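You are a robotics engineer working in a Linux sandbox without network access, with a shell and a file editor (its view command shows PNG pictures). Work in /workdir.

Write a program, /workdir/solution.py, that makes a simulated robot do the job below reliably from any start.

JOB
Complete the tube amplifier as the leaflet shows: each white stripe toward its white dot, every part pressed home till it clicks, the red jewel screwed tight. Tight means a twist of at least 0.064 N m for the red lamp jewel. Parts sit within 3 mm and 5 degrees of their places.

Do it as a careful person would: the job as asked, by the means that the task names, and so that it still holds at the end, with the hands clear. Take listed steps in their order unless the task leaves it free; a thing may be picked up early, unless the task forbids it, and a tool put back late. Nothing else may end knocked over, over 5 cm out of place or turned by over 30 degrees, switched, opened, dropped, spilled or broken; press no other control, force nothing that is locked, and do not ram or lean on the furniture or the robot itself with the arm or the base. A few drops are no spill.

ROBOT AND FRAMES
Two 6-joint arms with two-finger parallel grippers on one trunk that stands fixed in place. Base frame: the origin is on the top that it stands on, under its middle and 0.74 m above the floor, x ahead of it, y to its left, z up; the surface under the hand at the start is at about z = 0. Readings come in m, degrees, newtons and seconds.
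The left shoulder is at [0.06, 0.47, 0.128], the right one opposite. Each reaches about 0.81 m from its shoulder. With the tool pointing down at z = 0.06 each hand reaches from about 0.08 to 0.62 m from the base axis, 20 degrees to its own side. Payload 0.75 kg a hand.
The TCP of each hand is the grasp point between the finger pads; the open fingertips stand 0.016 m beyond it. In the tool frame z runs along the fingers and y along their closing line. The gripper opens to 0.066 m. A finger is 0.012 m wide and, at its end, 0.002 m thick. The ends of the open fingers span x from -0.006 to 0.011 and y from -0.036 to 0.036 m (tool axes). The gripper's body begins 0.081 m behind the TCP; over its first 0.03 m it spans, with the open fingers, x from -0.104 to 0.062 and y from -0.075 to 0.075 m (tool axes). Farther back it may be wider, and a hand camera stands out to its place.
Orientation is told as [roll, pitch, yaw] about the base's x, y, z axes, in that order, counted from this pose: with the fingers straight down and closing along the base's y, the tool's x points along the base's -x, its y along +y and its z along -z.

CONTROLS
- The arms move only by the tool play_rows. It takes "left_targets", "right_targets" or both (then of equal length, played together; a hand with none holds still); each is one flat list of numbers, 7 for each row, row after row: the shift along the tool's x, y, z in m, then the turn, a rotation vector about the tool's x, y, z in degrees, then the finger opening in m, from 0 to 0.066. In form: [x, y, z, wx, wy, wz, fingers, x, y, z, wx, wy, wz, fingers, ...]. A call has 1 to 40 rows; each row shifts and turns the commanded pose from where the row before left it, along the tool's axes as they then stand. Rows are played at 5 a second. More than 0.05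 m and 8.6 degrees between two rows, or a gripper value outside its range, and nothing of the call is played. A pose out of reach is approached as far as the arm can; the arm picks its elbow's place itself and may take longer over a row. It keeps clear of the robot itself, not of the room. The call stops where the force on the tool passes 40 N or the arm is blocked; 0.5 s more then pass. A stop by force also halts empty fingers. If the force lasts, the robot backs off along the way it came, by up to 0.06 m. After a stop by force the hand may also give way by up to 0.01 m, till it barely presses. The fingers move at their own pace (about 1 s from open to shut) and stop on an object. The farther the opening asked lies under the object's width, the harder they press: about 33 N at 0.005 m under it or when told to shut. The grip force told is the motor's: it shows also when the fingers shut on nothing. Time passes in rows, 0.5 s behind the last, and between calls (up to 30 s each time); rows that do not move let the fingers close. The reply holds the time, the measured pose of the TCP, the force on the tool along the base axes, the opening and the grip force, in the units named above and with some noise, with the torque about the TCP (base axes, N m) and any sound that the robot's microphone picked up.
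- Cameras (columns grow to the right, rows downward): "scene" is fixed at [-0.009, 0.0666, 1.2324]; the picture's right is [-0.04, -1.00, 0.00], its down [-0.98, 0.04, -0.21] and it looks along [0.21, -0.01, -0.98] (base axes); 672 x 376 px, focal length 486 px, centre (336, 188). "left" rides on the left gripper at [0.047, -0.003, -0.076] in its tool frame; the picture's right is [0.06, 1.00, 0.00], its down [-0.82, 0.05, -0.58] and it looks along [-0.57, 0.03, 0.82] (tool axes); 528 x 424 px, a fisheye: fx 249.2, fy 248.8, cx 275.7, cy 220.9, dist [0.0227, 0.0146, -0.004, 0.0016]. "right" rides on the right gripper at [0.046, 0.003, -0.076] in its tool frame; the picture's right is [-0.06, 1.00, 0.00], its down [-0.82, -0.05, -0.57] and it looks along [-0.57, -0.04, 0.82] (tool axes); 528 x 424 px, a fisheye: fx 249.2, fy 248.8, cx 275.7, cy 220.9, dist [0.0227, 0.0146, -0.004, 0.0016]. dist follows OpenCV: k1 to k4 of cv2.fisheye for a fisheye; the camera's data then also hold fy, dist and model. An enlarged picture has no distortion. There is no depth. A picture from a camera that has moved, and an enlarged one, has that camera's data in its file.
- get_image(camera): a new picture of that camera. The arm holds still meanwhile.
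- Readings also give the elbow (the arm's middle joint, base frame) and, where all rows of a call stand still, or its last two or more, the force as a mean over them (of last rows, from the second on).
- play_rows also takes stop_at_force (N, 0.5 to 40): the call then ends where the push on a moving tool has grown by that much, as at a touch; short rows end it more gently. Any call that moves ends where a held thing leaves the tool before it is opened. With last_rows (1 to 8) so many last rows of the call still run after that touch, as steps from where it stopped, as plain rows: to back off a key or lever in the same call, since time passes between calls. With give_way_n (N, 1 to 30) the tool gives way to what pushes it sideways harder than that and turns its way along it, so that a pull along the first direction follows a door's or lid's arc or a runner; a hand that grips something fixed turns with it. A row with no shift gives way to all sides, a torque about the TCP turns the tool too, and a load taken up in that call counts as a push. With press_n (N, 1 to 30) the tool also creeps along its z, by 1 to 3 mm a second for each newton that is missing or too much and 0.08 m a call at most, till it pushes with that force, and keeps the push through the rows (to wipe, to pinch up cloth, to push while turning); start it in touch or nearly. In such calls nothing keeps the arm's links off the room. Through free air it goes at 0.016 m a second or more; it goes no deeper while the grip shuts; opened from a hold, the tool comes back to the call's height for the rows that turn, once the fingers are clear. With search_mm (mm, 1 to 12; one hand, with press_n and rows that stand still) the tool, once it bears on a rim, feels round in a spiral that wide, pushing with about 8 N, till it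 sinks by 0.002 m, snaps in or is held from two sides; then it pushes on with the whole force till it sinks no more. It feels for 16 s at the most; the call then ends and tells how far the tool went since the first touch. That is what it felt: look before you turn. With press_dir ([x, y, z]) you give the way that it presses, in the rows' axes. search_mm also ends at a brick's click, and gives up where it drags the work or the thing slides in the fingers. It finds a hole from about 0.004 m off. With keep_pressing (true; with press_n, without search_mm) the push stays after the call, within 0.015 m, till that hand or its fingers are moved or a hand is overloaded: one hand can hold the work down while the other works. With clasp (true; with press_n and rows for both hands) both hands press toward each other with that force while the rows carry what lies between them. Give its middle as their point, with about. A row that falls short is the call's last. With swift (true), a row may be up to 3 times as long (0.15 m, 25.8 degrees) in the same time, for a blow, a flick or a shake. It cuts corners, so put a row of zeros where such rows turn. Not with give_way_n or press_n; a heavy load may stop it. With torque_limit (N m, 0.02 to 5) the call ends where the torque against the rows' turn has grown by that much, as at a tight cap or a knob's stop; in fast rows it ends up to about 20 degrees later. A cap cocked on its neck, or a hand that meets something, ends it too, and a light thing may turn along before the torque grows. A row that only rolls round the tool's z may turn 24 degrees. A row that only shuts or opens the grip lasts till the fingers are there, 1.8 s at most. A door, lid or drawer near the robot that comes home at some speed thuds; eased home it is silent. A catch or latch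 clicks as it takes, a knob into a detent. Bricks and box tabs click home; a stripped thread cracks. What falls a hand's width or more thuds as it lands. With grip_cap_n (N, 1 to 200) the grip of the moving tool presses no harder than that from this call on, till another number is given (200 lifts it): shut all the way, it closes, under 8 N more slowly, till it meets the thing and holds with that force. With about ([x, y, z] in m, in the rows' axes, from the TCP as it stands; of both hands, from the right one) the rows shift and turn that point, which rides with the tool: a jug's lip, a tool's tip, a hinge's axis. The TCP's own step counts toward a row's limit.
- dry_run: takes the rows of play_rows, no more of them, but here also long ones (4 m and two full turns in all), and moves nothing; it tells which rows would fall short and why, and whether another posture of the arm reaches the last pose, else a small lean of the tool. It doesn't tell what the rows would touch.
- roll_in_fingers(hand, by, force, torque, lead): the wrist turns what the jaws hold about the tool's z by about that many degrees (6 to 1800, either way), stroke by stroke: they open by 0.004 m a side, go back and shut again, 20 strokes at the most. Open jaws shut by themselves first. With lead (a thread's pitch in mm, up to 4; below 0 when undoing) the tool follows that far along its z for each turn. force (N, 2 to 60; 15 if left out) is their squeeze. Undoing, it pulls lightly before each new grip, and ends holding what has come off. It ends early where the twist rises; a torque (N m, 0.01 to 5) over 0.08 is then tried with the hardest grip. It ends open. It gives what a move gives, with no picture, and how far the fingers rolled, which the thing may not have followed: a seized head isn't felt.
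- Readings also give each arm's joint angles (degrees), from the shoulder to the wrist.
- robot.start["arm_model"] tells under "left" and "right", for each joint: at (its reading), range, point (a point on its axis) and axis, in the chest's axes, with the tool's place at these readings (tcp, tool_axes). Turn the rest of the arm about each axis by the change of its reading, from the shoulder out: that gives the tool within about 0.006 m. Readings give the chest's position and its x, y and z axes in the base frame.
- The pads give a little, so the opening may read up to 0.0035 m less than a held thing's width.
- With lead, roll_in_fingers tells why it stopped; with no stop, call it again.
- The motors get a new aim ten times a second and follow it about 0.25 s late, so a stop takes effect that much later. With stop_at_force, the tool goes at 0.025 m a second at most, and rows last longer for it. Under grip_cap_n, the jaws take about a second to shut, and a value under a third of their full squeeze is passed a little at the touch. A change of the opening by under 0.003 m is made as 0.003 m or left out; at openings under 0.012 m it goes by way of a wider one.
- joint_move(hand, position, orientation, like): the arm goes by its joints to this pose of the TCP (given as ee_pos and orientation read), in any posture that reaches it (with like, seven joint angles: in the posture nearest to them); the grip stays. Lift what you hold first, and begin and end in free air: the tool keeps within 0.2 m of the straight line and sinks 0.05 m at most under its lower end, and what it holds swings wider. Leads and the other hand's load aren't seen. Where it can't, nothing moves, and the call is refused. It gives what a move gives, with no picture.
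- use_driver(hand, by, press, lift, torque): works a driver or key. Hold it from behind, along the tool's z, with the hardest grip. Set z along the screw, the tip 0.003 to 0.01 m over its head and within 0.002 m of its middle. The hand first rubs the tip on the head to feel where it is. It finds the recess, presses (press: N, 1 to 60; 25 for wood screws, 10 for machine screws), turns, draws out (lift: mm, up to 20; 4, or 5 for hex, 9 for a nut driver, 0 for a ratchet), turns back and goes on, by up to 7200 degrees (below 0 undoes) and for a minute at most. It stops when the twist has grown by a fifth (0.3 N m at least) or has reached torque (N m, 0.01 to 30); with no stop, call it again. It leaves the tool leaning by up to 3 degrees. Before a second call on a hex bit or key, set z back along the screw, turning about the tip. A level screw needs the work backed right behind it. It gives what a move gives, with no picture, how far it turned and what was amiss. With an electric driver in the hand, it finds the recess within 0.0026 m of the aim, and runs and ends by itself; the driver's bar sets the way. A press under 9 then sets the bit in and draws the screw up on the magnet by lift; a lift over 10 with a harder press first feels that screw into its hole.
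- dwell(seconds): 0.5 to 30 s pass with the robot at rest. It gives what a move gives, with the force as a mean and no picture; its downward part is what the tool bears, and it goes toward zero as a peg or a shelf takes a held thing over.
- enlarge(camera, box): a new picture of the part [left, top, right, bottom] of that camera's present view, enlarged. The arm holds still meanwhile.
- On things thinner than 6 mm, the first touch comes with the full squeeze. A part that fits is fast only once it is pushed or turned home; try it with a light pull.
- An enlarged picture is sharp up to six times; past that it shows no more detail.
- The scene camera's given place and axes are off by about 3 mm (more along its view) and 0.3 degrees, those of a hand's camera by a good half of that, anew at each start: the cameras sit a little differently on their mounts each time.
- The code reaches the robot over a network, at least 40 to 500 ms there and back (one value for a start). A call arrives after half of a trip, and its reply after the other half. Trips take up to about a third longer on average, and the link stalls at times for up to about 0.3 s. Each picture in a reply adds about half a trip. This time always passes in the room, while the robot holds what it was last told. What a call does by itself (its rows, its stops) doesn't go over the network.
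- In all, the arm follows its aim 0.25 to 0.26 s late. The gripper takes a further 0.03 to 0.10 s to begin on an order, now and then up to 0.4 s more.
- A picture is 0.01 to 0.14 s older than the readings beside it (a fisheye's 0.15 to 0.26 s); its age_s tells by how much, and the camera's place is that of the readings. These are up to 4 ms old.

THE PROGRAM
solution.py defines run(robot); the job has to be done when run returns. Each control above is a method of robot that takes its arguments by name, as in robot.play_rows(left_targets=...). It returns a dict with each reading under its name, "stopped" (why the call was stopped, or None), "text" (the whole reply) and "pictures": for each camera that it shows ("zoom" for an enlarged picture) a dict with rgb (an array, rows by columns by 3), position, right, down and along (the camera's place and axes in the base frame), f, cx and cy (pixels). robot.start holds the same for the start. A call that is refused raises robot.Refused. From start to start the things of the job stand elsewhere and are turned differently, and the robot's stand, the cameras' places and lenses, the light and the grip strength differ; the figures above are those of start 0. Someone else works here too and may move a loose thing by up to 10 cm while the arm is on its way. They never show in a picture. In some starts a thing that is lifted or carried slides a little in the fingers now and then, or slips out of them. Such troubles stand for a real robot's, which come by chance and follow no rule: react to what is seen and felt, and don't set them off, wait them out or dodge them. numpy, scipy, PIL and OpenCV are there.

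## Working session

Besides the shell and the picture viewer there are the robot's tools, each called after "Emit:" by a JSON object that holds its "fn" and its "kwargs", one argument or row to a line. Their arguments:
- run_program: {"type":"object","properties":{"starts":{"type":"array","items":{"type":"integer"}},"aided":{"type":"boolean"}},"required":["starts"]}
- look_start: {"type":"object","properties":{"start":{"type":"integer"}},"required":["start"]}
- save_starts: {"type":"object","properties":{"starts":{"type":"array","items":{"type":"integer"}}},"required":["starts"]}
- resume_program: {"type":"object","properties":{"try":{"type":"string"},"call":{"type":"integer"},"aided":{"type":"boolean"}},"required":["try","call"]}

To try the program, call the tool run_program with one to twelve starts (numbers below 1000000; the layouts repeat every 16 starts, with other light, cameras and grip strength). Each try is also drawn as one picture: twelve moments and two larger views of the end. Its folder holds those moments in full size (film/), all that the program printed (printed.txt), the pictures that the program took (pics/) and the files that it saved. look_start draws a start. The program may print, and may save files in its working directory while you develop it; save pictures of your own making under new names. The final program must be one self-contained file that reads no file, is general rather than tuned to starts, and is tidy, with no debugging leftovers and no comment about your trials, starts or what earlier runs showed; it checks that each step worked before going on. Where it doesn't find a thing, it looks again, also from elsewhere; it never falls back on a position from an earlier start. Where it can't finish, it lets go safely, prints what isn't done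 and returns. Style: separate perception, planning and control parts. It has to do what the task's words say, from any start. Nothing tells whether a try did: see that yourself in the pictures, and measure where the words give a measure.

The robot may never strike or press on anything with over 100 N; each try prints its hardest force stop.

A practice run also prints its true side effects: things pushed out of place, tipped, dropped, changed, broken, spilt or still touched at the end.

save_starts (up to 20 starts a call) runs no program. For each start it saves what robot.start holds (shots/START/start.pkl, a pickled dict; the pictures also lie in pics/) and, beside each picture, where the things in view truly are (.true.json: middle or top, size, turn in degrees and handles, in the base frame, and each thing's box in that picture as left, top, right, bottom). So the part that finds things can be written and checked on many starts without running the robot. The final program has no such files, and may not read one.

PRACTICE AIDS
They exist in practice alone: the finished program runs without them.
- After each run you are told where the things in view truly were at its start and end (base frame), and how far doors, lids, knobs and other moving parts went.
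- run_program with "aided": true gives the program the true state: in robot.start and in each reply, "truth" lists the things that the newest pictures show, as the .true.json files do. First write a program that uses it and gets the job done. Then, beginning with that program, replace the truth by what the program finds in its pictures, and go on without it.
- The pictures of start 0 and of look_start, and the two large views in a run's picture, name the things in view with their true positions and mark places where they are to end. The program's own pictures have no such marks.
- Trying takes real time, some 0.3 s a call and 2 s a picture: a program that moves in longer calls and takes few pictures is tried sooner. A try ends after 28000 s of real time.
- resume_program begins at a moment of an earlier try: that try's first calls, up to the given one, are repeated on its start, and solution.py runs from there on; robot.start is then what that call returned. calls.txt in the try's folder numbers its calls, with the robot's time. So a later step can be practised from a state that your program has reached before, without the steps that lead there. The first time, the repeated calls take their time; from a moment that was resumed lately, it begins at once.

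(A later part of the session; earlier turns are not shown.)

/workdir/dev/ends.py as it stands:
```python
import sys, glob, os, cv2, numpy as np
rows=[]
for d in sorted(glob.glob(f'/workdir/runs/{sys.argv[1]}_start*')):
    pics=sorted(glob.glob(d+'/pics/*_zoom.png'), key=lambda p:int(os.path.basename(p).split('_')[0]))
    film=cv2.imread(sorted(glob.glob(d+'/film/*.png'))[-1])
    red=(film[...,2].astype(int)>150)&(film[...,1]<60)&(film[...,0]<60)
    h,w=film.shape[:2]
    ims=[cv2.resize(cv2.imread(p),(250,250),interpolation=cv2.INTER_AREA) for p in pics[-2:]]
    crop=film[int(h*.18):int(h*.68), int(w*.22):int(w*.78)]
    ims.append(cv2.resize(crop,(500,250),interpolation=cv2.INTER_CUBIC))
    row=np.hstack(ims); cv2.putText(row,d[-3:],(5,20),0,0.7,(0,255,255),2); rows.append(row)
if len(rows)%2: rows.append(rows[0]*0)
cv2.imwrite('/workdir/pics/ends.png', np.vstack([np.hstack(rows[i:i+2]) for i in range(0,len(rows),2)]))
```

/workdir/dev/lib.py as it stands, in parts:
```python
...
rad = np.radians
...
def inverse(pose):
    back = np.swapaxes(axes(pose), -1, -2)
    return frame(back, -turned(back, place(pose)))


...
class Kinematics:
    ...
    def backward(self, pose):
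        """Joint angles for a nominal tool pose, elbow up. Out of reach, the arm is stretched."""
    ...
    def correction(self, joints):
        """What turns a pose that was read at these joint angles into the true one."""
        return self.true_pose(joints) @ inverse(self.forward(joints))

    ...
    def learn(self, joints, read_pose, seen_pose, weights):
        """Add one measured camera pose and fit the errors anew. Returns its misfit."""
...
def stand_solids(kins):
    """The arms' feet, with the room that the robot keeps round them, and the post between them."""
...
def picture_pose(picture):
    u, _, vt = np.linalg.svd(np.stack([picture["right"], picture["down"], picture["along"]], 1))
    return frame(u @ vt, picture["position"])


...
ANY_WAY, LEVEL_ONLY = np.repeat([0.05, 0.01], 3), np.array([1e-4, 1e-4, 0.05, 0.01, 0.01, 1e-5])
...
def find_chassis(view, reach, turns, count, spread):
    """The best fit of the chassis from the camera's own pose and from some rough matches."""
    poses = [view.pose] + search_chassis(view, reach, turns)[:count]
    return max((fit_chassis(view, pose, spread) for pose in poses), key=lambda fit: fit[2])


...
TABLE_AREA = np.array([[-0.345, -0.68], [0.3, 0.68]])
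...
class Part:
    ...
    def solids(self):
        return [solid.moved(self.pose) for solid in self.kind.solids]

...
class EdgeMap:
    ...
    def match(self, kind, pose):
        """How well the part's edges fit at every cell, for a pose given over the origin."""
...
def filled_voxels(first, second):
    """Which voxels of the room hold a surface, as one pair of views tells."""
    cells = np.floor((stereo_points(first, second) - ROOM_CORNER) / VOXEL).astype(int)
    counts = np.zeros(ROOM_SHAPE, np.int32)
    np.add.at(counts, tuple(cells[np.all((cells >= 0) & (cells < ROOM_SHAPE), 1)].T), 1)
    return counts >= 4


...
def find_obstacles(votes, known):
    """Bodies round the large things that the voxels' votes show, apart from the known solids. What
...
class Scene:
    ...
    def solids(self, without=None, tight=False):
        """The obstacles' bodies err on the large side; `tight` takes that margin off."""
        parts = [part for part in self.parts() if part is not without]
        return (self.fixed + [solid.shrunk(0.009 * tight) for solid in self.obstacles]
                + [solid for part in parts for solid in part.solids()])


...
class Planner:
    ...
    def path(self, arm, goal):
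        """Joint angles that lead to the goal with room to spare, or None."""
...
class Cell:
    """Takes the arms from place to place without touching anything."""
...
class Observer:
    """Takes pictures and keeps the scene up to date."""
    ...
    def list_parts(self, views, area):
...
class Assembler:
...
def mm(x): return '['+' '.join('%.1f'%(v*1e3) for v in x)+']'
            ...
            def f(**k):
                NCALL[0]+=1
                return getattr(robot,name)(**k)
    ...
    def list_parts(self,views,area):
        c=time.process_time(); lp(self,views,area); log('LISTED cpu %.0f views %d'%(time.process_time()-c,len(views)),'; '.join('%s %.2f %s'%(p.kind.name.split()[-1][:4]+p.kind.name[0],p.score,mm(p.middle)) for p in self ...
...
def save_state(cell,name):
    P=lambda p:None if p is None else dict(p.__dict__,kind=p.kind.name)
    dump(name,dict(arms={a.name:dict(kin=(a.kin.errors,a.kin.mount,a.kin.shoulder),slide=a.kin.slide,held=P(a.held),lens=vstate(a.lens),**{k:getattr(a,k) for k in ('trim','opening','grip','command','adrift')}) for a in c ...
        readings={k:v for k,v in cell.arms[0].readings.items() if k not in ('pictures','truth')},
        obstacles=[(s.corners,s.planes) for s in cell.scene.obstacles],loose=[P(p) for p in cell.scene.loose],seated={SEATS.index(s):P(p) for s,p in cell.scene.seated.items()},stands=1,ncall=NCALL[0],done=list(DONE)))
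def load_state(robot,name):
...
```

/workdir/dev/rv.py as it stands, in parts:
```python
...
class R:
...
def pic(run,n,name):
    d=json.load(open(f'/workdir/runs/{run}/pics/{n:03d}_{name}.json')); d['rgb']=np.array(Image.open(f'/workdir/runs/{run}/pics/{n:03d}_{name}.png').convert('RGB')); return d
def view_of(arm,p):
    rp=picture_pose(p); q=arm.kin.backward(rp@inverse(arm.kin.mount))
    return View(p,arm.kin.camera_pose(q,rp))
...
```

```bash
cd /workdir; python3 dev/ends.py 036; ls runs/036_start189/film; ls runs/036_start189/pics | grep png | sed 's/\.png//' | sort -n | awk -F_ '$1>330' | tr '\n' ' ' | cut -c1-3000
```

```text
00_0s.png
01_84s.png
02_182s.png
03_286s.png
04_592s.png
05_900s.png
06_1240s.png
07_1709s.png
08_2357s.png
09_2756s.png
10_3218s.png
11_3592s.png
333_zoom 335_zoom 340_zoom 342_zoom 351_zoom 353_zoom 361_zoom 363_zoom 379_zoom 380_zoom 385_zoom 400_zoom 402_zoom 413_zoom 415_zoom 421_zoom 423_zoom 433_zoom 435_zoom 443_zoom 445_zoom 473_zoom 474_zoom 478_zoom 491_zoom 493_zoom 520_zoom 521_zoom 527_zoom 540_zoom 543_zoom 551_zoom 553_zoom 557_zoom 559_zoom 569_zoom 571_zoom 578_zoom 580_zoom 604_zoom 605_zoom 610_zoom 625_zoom 627_zoom 635_zoom 637_zoom 641_zoom 643_zoom 653_zoom 655_zoom 663_zoom 665_zoom 669_zoom 670_zoom 687_zoom 688_zoom 689_zoom 690_zoom 695_zoom 708_right 712_right 715_right 722_zoom 724_zoom 738_zoom 739_zoom 740_zoom 741_zoom 747_zoom 760_zoom 762_zoom 771_zoom 773_zoom 778_zoom 780_zoom 789_zoom 791_zoom 800_zoom 802_zoom 826_zoom 827_zoom 832_zoom 846_zoom 848_zoom 858_zoom 860_zoom 868_zoom 870_zoom 889_zoom 890_zoom 895_zoom 910_zoom 912_zoom 923_zoom 925_zoom 932_zoom 934_zoom 949_zoom 950_zoom 955_zoom 970_zoom 971_zoom 975_zoom 976_zoom 979_zoom 980_zoom 983_zoom 984_zoom 987_zoom 988_zoom 991_zoom 992_zoom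 997_zoom 1010_zoom 1012_zoom 1021_zoom 1023_zoom 1031_zoom 1033_zoom 1039_zoom 1040_zoom 1057_zoom 1058_zoom 1064_zoom 1065_zoom 1068_zoom 1069_zoom 1072_zoom 1073_zoom 1076_zoom 1077_zoom 1080_zoom 1081_zoom 1084_zoom 1085_zoom 1088_zoom 1089_zoom 1092_zoom 1093_zoom 1096_zoom 1097_zoom 1100_zoom 1101_zoom 1105_zoom 1106_zoom 1109_zoom 1110_zoom 1113_zoom 1114_zoom 1118_zoom 1119_zoom 1122_zoom 1123_zoom 1126_zoom 1127_zoom 1130_zoom 1131_zoom 1134_zoom 1135_zoom 1138_zoom 1139_zoom 1142_zoom 1143_zoom 1146_zoom 1147_zoom 1150_zoom 1151_zoom 1154_zoom 1155_zoom 1158_zoom 1159_zoom 1162_zoom 1163_zoom 1168_zoom 1169_zoom 1172_zoom 1173_zoom 1176_zoom 1177_zoom 1180_zoom 1181_zoom 1184_zoom 1185_zoom 1188_zoom 1189_zoom 1192_zoom 1193_zoom 1196_zoom 1197_zoom 1200_zoom 1201_zoom 1204_zoom 1205_zoom 1208_zoom 1209_zoom 1212_zoom 1213_zoom 1216_zoom 1217_zoom 1220_zoom 1221_zoom 1225_zoom 1226_zoom 1229_zoom 1230_zoom 1233_zoom 1234_zoom 1237_zoom 1238_zoom 1241_zoom 1242_zoom 1245_zoom 1246_zoom 1249_zoom 1250_zoom 1254_zoom 1255_zoom 1258_zoom 1259_zoom 1262_zoom 1263_zoom 1266_zoom 1267_zoom 1271_left 1274_left 1277_left 1281_zoom 1282_zoom 1285_zoom 1286_zoom 1289_zoom 1290_zoom 1293_zoom 1294_zoom 1297_zoom 1298_zoom 1301_zoom 1302_zoom 1306_zoom 1307_zoom 1310_zoom 1311_zoom 1314_zoom 1315_zoom 1318_zoom 1319_zoom 1322_zoom 1323_zoom 1326_zoom 1327_zoom 1330_zoom 1331_zoom 1334_zoom 1335_zoom 1339_zoom 1340_zoom 1343_zoom 1344_zoom 1347_zoom 1348_zoom 1351_zoom 1352_zoom 1355_zoom 1356_zoom 1359_zoom 1360_zoom 1363_zoom 1364_zoom 1367_zoom 1368_zoom 1371_zoom 1372_zoom 1375_zoom 1376_zoom 1379_zoom 1380_zoom 1383_zoom 1384_zoom 1389_zoom 1390_zoom 1393_zoom 1394_zoom 1397_zoom 1398_zoom 1401_zoom 1402_zoom 1405_zoom 1406_zoom 1409_zoom 1410_zoom 1413_zoom 1414_zoom 1417_zoom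 1418_zoom 1421_zoom 1422_zoom 1425_zoom 1426_zoom 1429_zoom 1430_zoom 1433_zoom 1434_zoom 1437_zoom 1438_zoom 1441_zoom 1442_zoom 1445_zoom 1446_zoom 1450_zoom 1451_zoom 1454_zoom 
```

View /workdir/runs/036_start189/film.png

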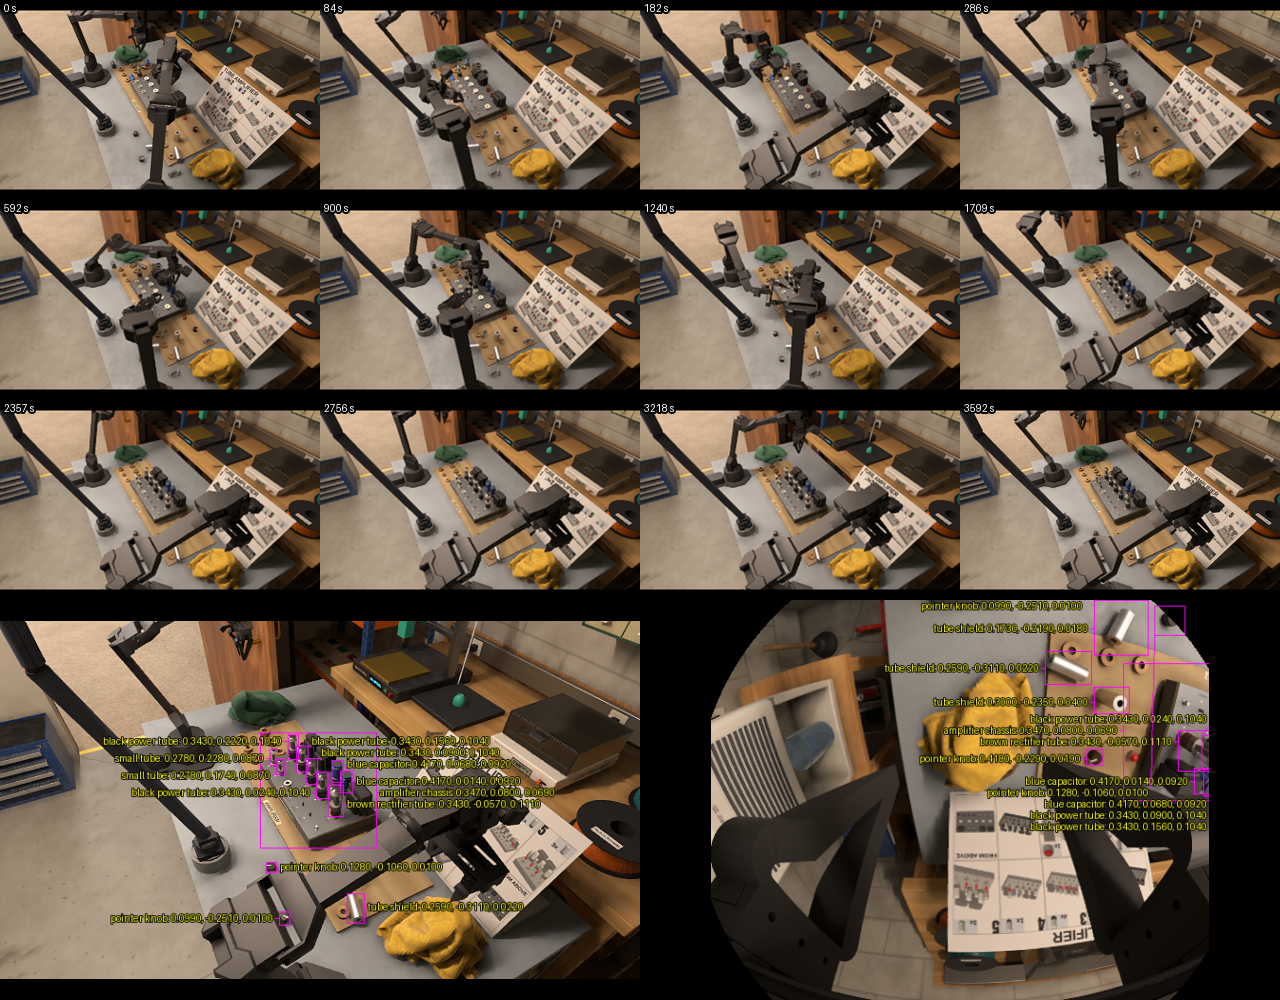

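View /workdir/pics/ends.png

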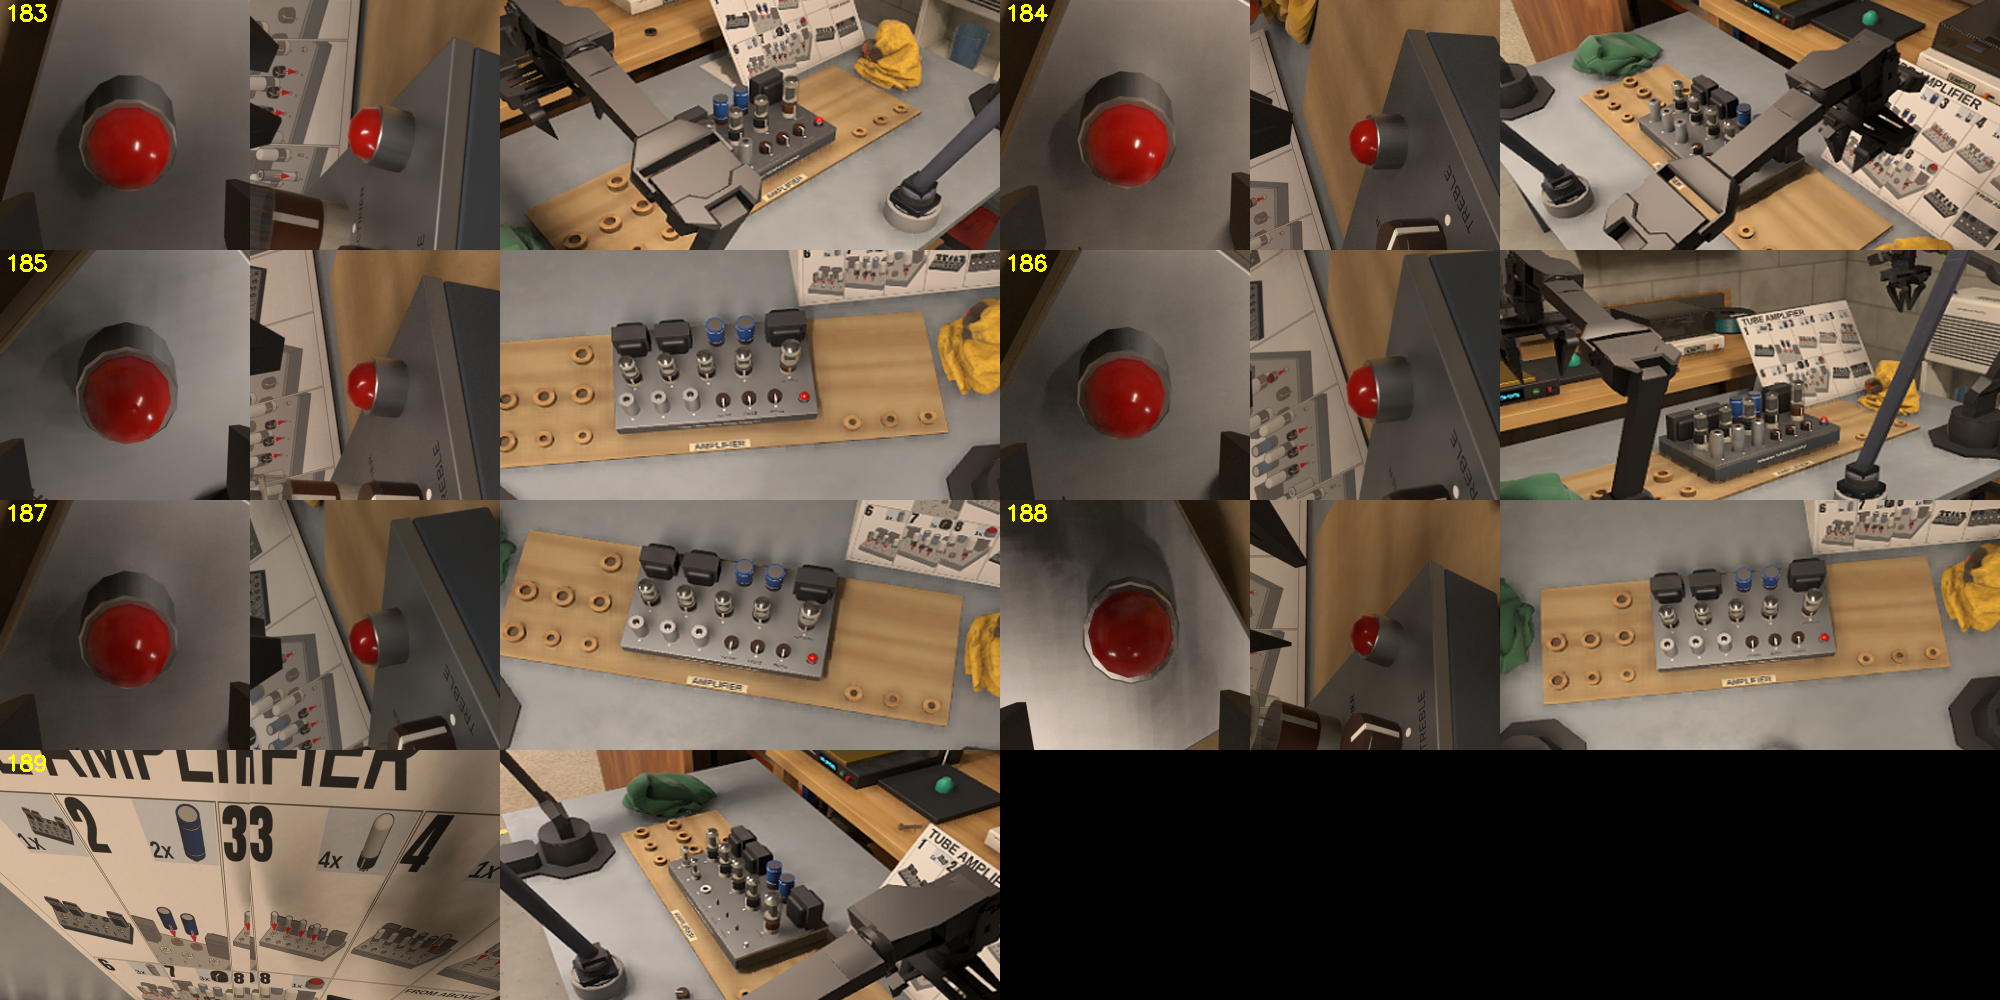

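```bash
cd /workdir; cat dev/util.py 2>/dev/null | head -30; python3 - <<'E'
import cv2,numpy as np
d='runs/036_start189/pics/'
ns=[895,955,970,971,975,976,979,980,983,984,987,988,991,992,997]
ims=[]
for n in ns:
    a=cv2.resize(cv2.imread(d+f'{n}_zoom.png'),(360,360),interpolation=cv2.INTER_AREA); cv2.putText(a,str(n),(5,22),0,0.7,(0,255,255),2); ims.append(a)
cv2.imwrite('pics/a.png',np.vstack([np.hstack(ims[i:i+5]) for i in range(0,15,5)]))
E
grep -n "" runs/036_start189/calls.txt | sed -n '895,935p' | cut -d: -f2 | tr '\n' ';'; cat runs/036_start189/pics/955_zoom.json
```

```text
from PIL import Image
import numpy as np, json, glob, os
def sheet(fs,out,cols=2,scale=1.0):
    ims=[Image.open(f) if isinstance(f,str) else (Image.fromarray(f) if isinstance(f,np.ndarray) else f) for f in fs]
    if scale!=1: ims=[i.resize((int(i.width*scale),int(i.height*scale)),Image.LANCZOS) for i in ims]
    w=max(i.width for i in ims);h=max(i.height for i in ims)
    W=Image.new('RGB',(w*cols,h*((len(ims)+cols-1)//cols)))
    for i,m in enumerate(ims): W.paste(m.convert('RGB'),((i%cols)*w,(i//cols)*h))
    W.save(out)
def loadpic(f):
    p=json.load(open(f[:-4]+'.json')); p={k:(np.array(v) if isinstance(v,list) else v) for k,v in p.items()}
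    p['rgb']=np.array(Image.open(f).convert('RGB')); return p
def last(pat=''):
    return sorted(glob.glob('/workdir/runs/*'+pat))[-1]
895 1358.3 s dwell;896 1358.6 s enlarge;897 1360.5 s play_rows;898 1361.4 s play_rows;899 1362.4 s play_rows;900 1364.2 s play_rows;901 1365.2 s play_rows;902 1366.6 s play_rows;903 1368.2 s play_rows;904 1370.1 s play_rows;905 1371.1 s joint_move;906 1376.8 s play_rows;907 1379.0 s play_rows;908 1385.6 s play_rows;909 1386.9 s dwell;910 1387.2 s enlarge;911 1387.5 s enlarge;912 1394.3 s play_rows;913 1395.5 s play_rows;914 1396.8 s dwell;915 1397.0 s enlarge;916 1397.4 s enlarge;917 1399.5 s play_rows;918 1400.8 s dwell;919 1401.0 s enlarge;920 1401.4 s enlarge;921 1403.5 s play_rows;922 1404.8 s dwell;923 1405.1 s enlarge;924 1405.5 s enlarge;925 1407.8 s play_rows;926 1409.1 s dwell;927 1409.4 s enlarge;928 1409.7 s enlarge;929 1411.8 s play_rows;930 1413.1 s dwell;931 1413.4 s enlarge;932 1413.7 s enlarge;933 1415.4 s play_rows;934 1448.4 s play_rows;935 1449.6 s dwell;{"position": [0.1711, -0.3588, 0.1583], "right": [0.2072, 0.9687, -0.1364], "down": [0.8199, -0.0959, 0.5644], "along": [0.5338, -0.2288, -0.8141], "f": 994.1, "cx": 286.2, "cy": 700.6, "age_s": 0.256}
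```

View /workdir/pics/a.png

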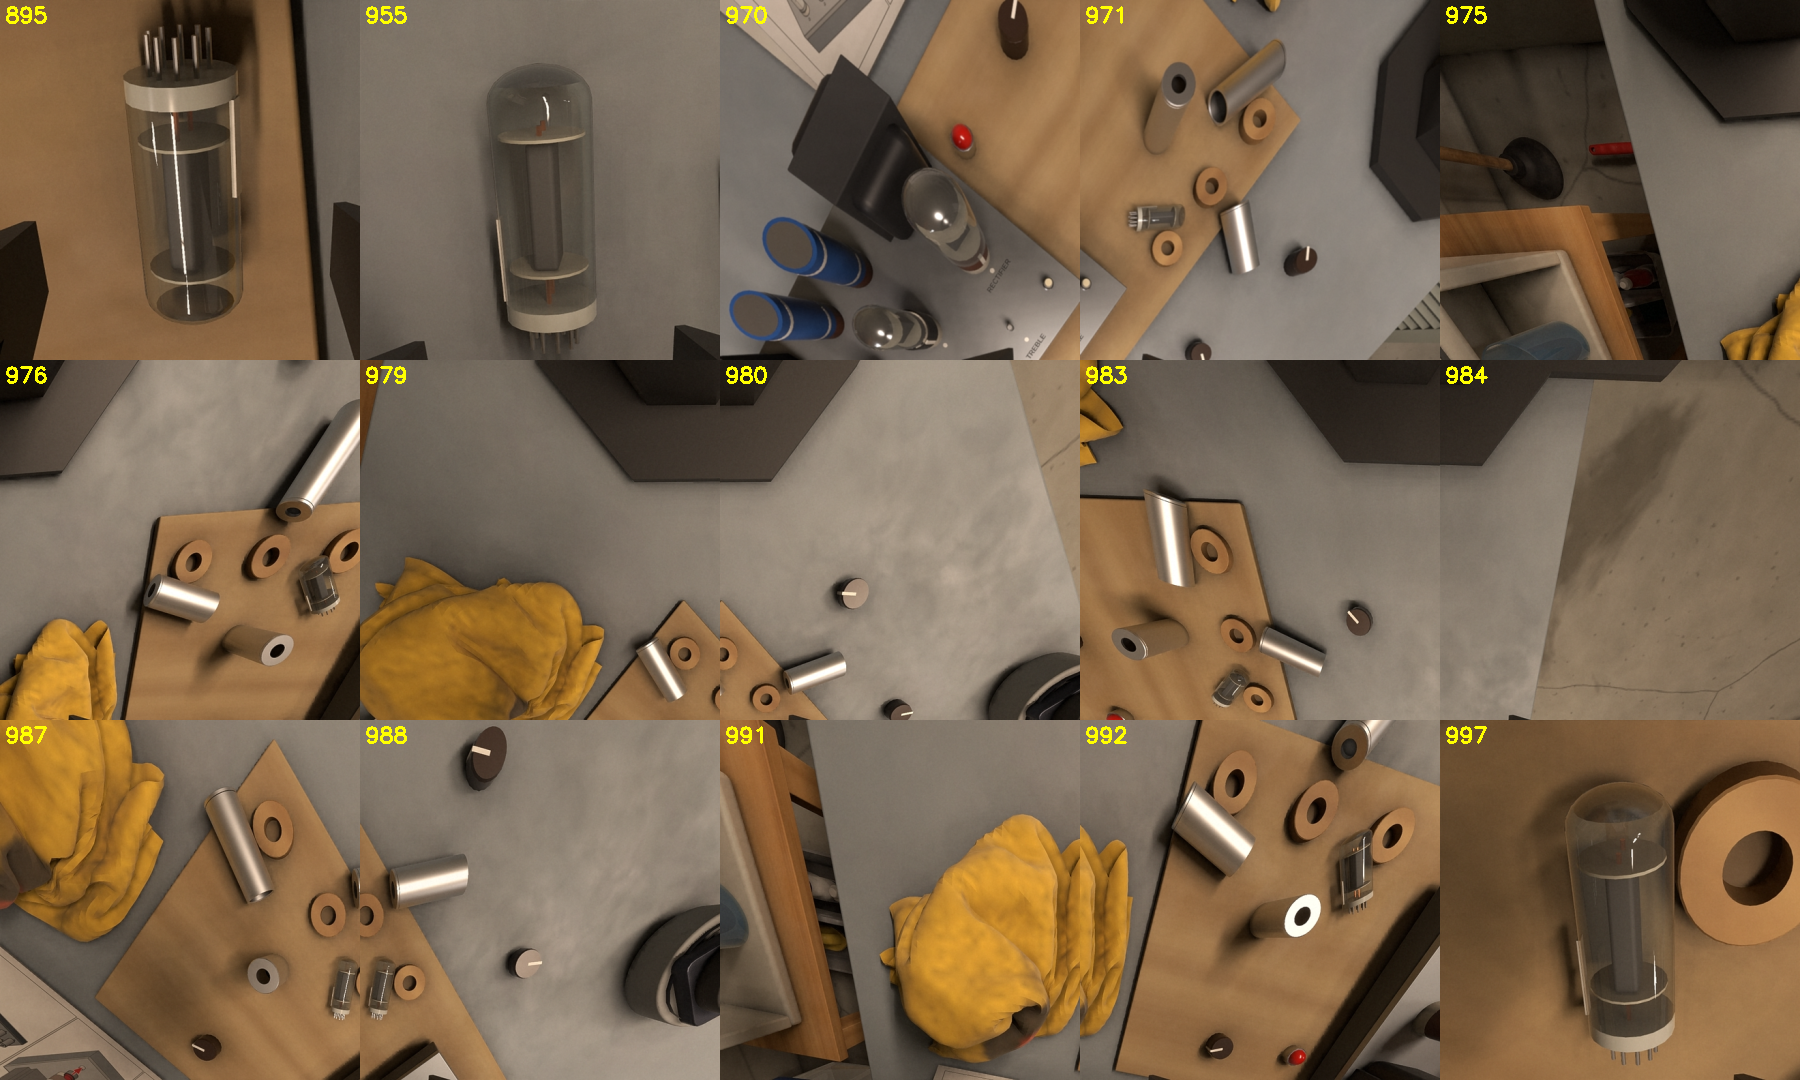

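```bash
cd /workdir; python3 - <<'E'
import re
for run in ('036_start183','036_start189'):
    L=[l.split() for l in open(f'/workdir/runs/{run}/calls.txt') if l[0].isdigit()]
    t=[float(l[1]) for l in L]; n=[l[3] for l in L]
    import os
    pics=sorted(int(f.split('_')[0]) for f in os.listdir(f'/workdir/runs/{run}/pics') if f.endswith('png') and not f.startswith('000'))
    pc=[i for i in range(len(L)) if n[i] in('enlarge','get_image')]
    print(run,len(pics),len(pc)); m=dict(zip(pc,pics))
    lo,hi=(900,1290) if '183' in run else (830,965)
    print(' '.join(('\n[#%s pic%d]'%(L[i][0],m[i]) if n[i-1]=='dwell' and i in m else '[pic%d]'%m[i] if i in m else '' if n[i]=='dwell' else '%s%.1f'%('J' if n[i][0]=='j' else '',t[i]-t[i-1])) for i in range(lo,hi)))
E
```

```text
036_start183 390 390
1.2 1.5 6.4 1.4 3.4  
[#907 pic967]  
[#909 pic969] 1.8 1.0 1.1 1.5 0.9 1.2 1.1 2.3  
[#919 pic979]  
[#921 pic981] 3.8 0.9 0.9 1.6 7.6  
[#928 pic989]  
[#930 pic991] 3.7 1.0  
[#934 pic995] [pic996] 2.2 1.0  
[#939 pic1000] [pic1001] 1.3 1.2 1.1 0.9 0.9 1.0 0.9 0.9 0.9 1.0 0.9 1.1 0.9 0.9 0.9 1.0 1.8 1.7 1.8 0.9 0.9 1.0 0.9 1.5 1.9  
[#967 pic1028] [pic1029] 3.4 5.1  
[#972 pic1033] 1.7 0.9 1.6 0.9 1.3 1.0 1.1 1.5 7.0 0.9 J0.9 4.3  
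[#986 pic1048]  
[#988 pic1050] 1.7 0.9 1.0 1.5 0.9 1.3 1.3 2.3  
[#998 pic1060]  
[#1000 pic1062] 4.5 1.6 8.9 2.3  
[#1006 pic1068]  
[#1008 pic1070] 4.0 0.9 0.9  
[#1013 pic1075] [pic1076] 1.3 1.0 0.9 0.9 1.0 0.9 1.7 1.8 1.7 0.9 1.1 0.9 0.9 1.5 1.9  
[#1031 pic1093] [pic1094] J5.6 5.6  
[#1036 pic1099] 8.6  
[#1039 pic1102] 3.9 1.7 1.0 1.1 1.0 1.4 1.5 8.4 5.1 1.4 7.9  
[#1052 pic1115]  
[#1054 pic1117] 1.8 0.9 0.9 1.8 0.9 5.7 1.4 1.9 3.8 9.6 1.6  
[#1067 pic1130]  
[#1069 pic1133] 1.7 1.7 0.9 5.7 5.7 1.0 0.9 1.7  
[#1079 pic1143]  
[#1081 pic1145] 4.8 J1.0 6.2 J0.9 7.3 6.6  
[#1089 pic1153] [pic1154] 6.8 1.1  
[#1094 pic1158] [pic1159] 2.0  
[#1098 pic1162] [pic1163] 2.1  
[#1102 pic1166] [pic1167] 2.3  
[#1106 pic1170] [pic1171] 2.0  
[#1110 pic1174] [pic1175] 1.7 32.3  
[#1115 pic1180] [pic1181] 2.2  
[#1119 pic1184] [pic1185] 2.3  
[#1123 pic1188] [pic1189] 2.0  
[#1127 pic1192] [pic1193] 1.6  
[#1131 pic1196] [pic1197] 1.9  
[#1135 pic1200] [pic1201] 2.0  
[#1139 pic1204] [pic1205] 2.1  
[#1143 pic1208] [pic1209] 1.9  
[#1147 pic1212] [pic1213] 1.9  
[#1151 pic1216] [pic1217] 1.8  
[#1155 pic1220] [pic1221] 1.9  
[#1159 pic1224] [pic1225] 4.8  
[#1163 pic1228] [pic1229] 1.8  
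[#1167 pic1232] [pic1233] 1.8  
[#1171 pic1236] [pic1237] 5.5 1.8  
[#1176 pic1241] [pic1242] 2.1  
[#1180 pic1245] [pic1246] 1.7  
[#1184 pic1249] [pic1250] 1.8  
[#1188 pic1253] [pic1254] 2.0  
[#1192 pic1257] [pic1258] 1.6  
[#1196 pic1261] [pic1262] 1.8  
[#1200 pic1265] [pic1266] 1.8  
[#1204 pic1269] [pic1270] 4.8  
[#1208 pic1274] [pic1275] 1.9  
[#1212 pic1278] [pic1279] 1.9  
[#1216 pic1282] [pic1283] 5.4 31.5 5.0  
[#1222 pic1288] 1.8 0.9 0.9 1.9 0.9 1.4 0.9 1.3 1.5 7.3 7.2  
[#1235 pic1301]  
[#1237 pic1303] 1.9 0.9 0.9 1.5 1.0 1.1 1.3 2.4  
[#1247 pic1313]  
[#1249 pic1315] 5.3 3.1  
[#1253 pic1320]  
[#1255 pic1322] 1.7 1.5 1.0 1.3 1.1 2.4  
[#1263 pic1330]  
[#1265 pic1332] 3.0 2.9  
[#1269 pic1336]  
[#1271 pic1338] 1.4 1.9 0.9 1.3 1.2 2.3  
[#1279 pic1346]  
[#1281 pic1348] 5.3 1.1 1.8 9.1 2.5  
[#1288 pic1355]  
[#1290 pic1357]
036_start189 937 937

[#831 pic889] [pic890] 3.5 J0.9 4.8  
[#837 pic895] 1.9 1.0 0.9 1.8 0.9 1.4 1.1 1.2 1.6 8.2 4.3 1.3 6.0  
[#852 pic910]  
[#854 pic912] 1.7 1.0 1.0 1.7 1.0 1.3 1.2 2.4  
[#864 pic923]  
[#866 pic925] 3.1 1.0 1.0 1.7 7.7  
[#873 pic932]  
[#875 pic934] 1.6 1.0 0.9 1.0 1.8 1.7 1.8 1.0 0.9 1.0 1.0 1.5 1.9  
[#890 pic949] [pic950] 3.7 8.9 1.0  
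[#896 pic955] 1.9 0.9 1.0 1.8 1.0 1.4 1.6 1.9 J1.0 5.7 2.2 6.6  
[#910 pic970] [pic971] 6.8 1.2  
[#915 pic975] [pic976] 2.1  
[#919 pic979] [pic980] 2.1  
[#923 pic983] [pic984] 2.3  
[#927 pic987] [pic988] 2.1  
[#931 pic991] [pic992] 1.7 33.0  
[#936 pic997] 2.4 1.0 1.8 0.9 1.4 1.0 1.2 1.5 4.1 1.1 8.1  
[#949 pic1010]  
[#951 pic1012] 1.6 0.9 1.8 1.1 1.4 2.0 2.4  
[#960 pic1021]  
[#962 pic1023] 6.1 3.1 0.9
```

```bash
cd /workdir; python3 - <<'E'
import cv2,numpy as np
d='runs/036_start183/pics/'
ns=[1099,1102,1115,1117,1130,1133,1143,1145]
ims=[]
for n in ns:
    a=cv2.resize(cv2.imread(d+f'{n}_zoom.png'),(440,440),interpolation=cv2.INTER_AREA); cv2.putText(a,str(n),(5,22),0,0.7,(0,255,255),2); ims.append(a)
cv2.imwrite('pics/a.png',np.vstack([np.hstack(ims[i:i+4]) for i in range(0,8,4)]))
E
for n in 1115 1117 1130 1133 1143 1145; do cat runs/036_start183/pics/${n}_zoom.json; echo; done; ls runs/036_start183/film
```

```text
{"position": [0.1877, 0.073, 0.2002], "right": [0.1166, 0.2202, -0.9684], "down": [0.9815, -0.1743, 0.0785], "along": [-0.1515, -0.9597, -0.2365], "f": 713.5, "cx": 260.8, "cy": 585.0, "age_s": 0.186}
{"position": [0.0599, -0.1351, 0.1481], "right": [-0.0666, -0.1953, 0.9784], "down": [0.5135, -0.8476, -0.1342], "along": [0.8555, 0.4934, 0.1568], "f": 966.7, "cx": 248.6, "cy": 704.2, "age_s": 0.215}
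{"position": [0.0933, 0.1074, 0.1302], "right": [0.7284, 0.0856, -0.6798], "down": [0.6307, 0.3042, 0.7139], "along": [0.2678, -0.9488, 0.1677], "f": 708.7, "cx": 260.8, "cy": 590.3, "age_s": 0.188}
{"position": [0.1168, -0.1452, 0.1132], "right": [-0.6965, -0.0793, 0.7131], "down": [0.6896, -0.349, 0.6346], "along": [0.1985, 0.9338, 0.2978], "f": 970.3, "cx": 281.1, "cy": 712.5, "age_s": 0.227}
{"position": [0.0975, -0.0707, 0.1138], "right": [-0.7001, -0.1039, 0.7065], "down": [0.6848, -0.3778, 0.6231], "along": [0.2022, 0.92, 0.3357], "f": 699.2, "cx": 288.9, "cy": 462.8, "age_s": 0.215}
{"position": [0.0917, 0.1221, 0.1439], "right": [0.7204, 0.0568, -0.6912], "down": [0.6437, 0.316, 0.697], "along": [0.258, -0.947, 0.1911], "f": 689.2, "cx": 244.4, "cy": 591.3, "age_s": 0.186}
00_0s.png
01_54s.png
02_133s.png
03_214s.png
04_454s.png
05_699s.png
06_961s.png
07_1182s.png
08_1617s.png
09_2024s.png
10_2619s.png
11_2896s.png
```

View /workdir/pics/a.png

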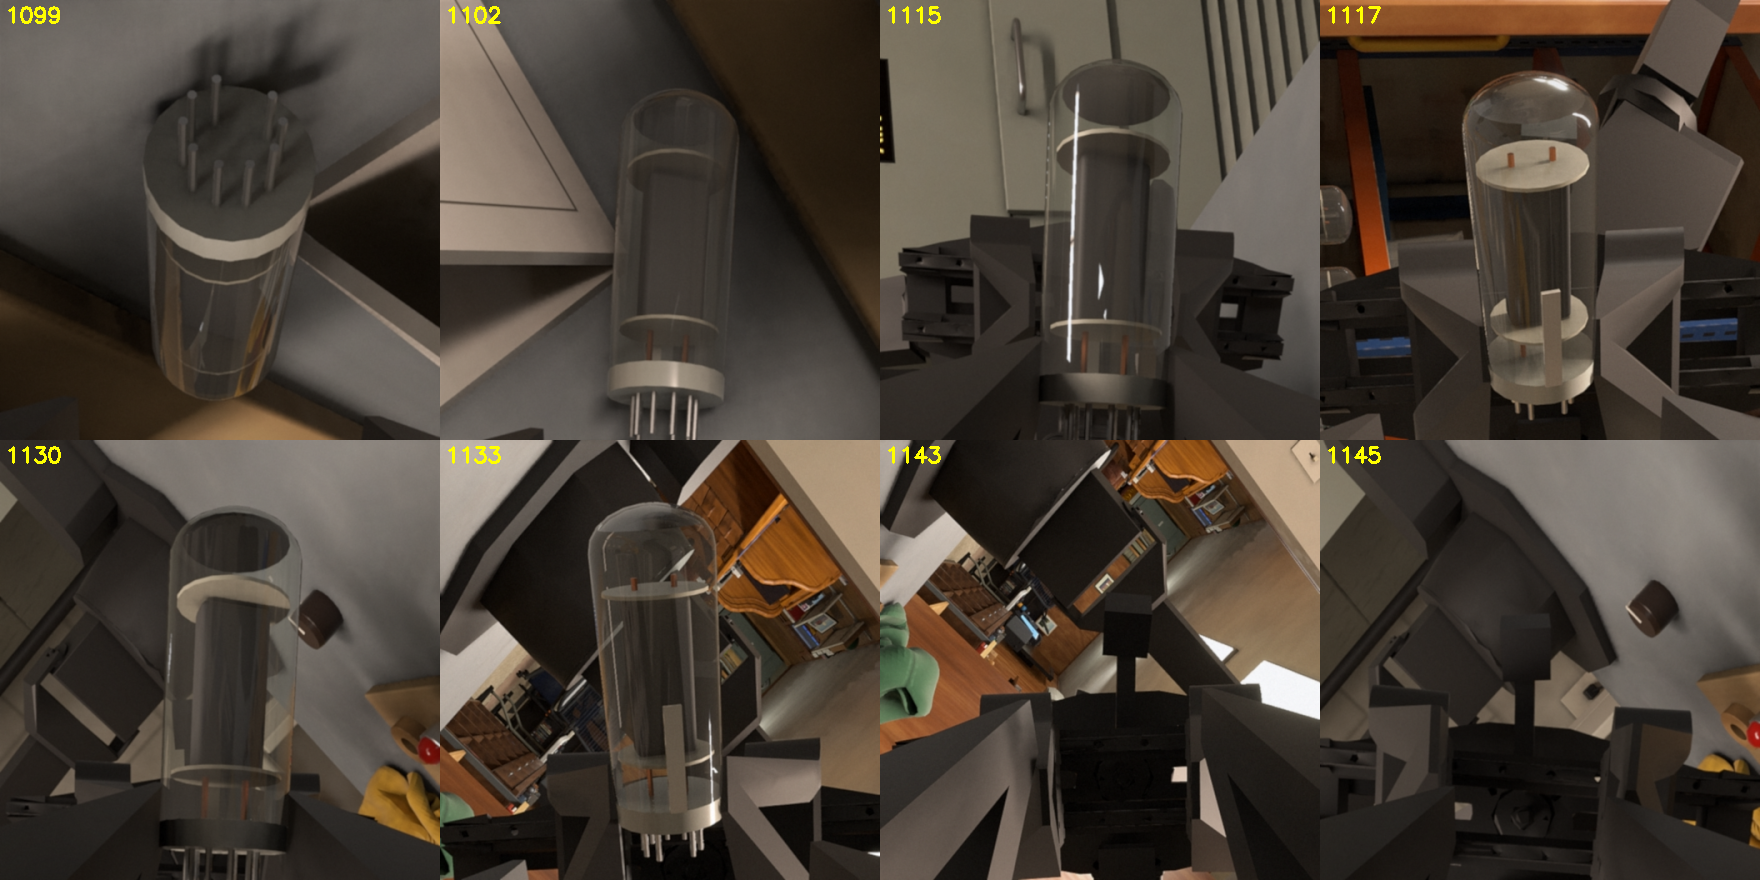

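Emit:
{"fn": "save_starts", "kwargs": {
  "starts": [183,189]
}}

```text
shots/183: start.pkl, pics/000_scene.true.json, pics/000_right.true.json, pics/000_left.true.json
shots/189: start.pkl, pics/000_scene.true.json, pics/000_right.true.json, pics/000_left.true.json
```

```bash
cd /workdir; cat > dev/rb.py <<'E'
from rv import *
import lib
def names_of(run): return {int(m[1]):m[2] for f in os.listdir(f'/workdir/runs/{run}/pics') if (m:=re.match(r'(\d+)_(\w+)\.png',f)) and int(m[1])}
def rebuild(run):
    f=f'/workdir/runs/{run}/re/0'
    if os.path.exists(f+'.pkl'): return load_state(R(),f+'.pkl')
    class RR(R): start=pickle.load(open(f'/workdir/shots/{run.split("start")[1]}/start.pkl','rb'))
    cell=Cell(RR()); names=names_of(run); order=sorted(names); z0=next(n for n in order if names[n]=='zoom')
    for arm in cell.arms:
        for i,n in enumerate(n for n in order if n<z0 and names[n]==arm.name):
            p=pic(run,n,arm.name); v=view_of(arm,p); rp=picture_pose(p); q=arm.kin.backward(rp@inverse(arm.kin.mount))
            pose,w,met=find_chassis(v,*(((0.1,0.22),rad(np.arange(-16,17,4)),6) if not arm.kin.sightings else ((0.016,0.016),rad([-3,0,3]),2)),ANY_WAY)
            if met>=110: arm.kin.learn(q,v.read_pose,pose,w)
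    Z=[];F=[]; rest=[n for n in order if n>=z0]
    while [names[n]=='zoom' for n in rest[:4]]==[True,True,False,False] and names[rest[2]]==names[rest[3]] and names[rest[4]]=='zoom':
        arm=cell.arms[names[rest[2]]=='right']; Z+=[view_of(arm,pic(run,n,'zoom')) for n in rest[:2]]; F.append([view_of(arm,pic(run,n,arm.name)) for n in rest[2:4]]); rest=rest[4:]
    sc=cell.scene; sc.obstacles=stand_solids([a.kin for a in cell.arms])
    sc.obstacles+=find_obstacles(sum(filled_voxels(*(p if (p[1].eye-p[0].eye)@p[0].pose[:3,0]>0 else p[::-1])) for p in F),sc.solids())
    Observer(cell).list_parts(Z,TABLE_AREA)
    os.makedirs(f'/workdir/runs/{run}/re',exist_ok=True); save_state(cell,f); return load_state(R(),f+'.pkl')
def tool_of(arm,p):
    rp=picture_pose(p)@inverse(arm.kin.mount); return arm.kin.correction(arm.kin.backward(rp))@rp
if __name__=='__main__':
    c=rebuild(sys.argv[1]); print([(p.kind.name,round(float(p.score),2),mm(p.middle)) for p in c.scene.loose])
E
```

```text
(no output)
```

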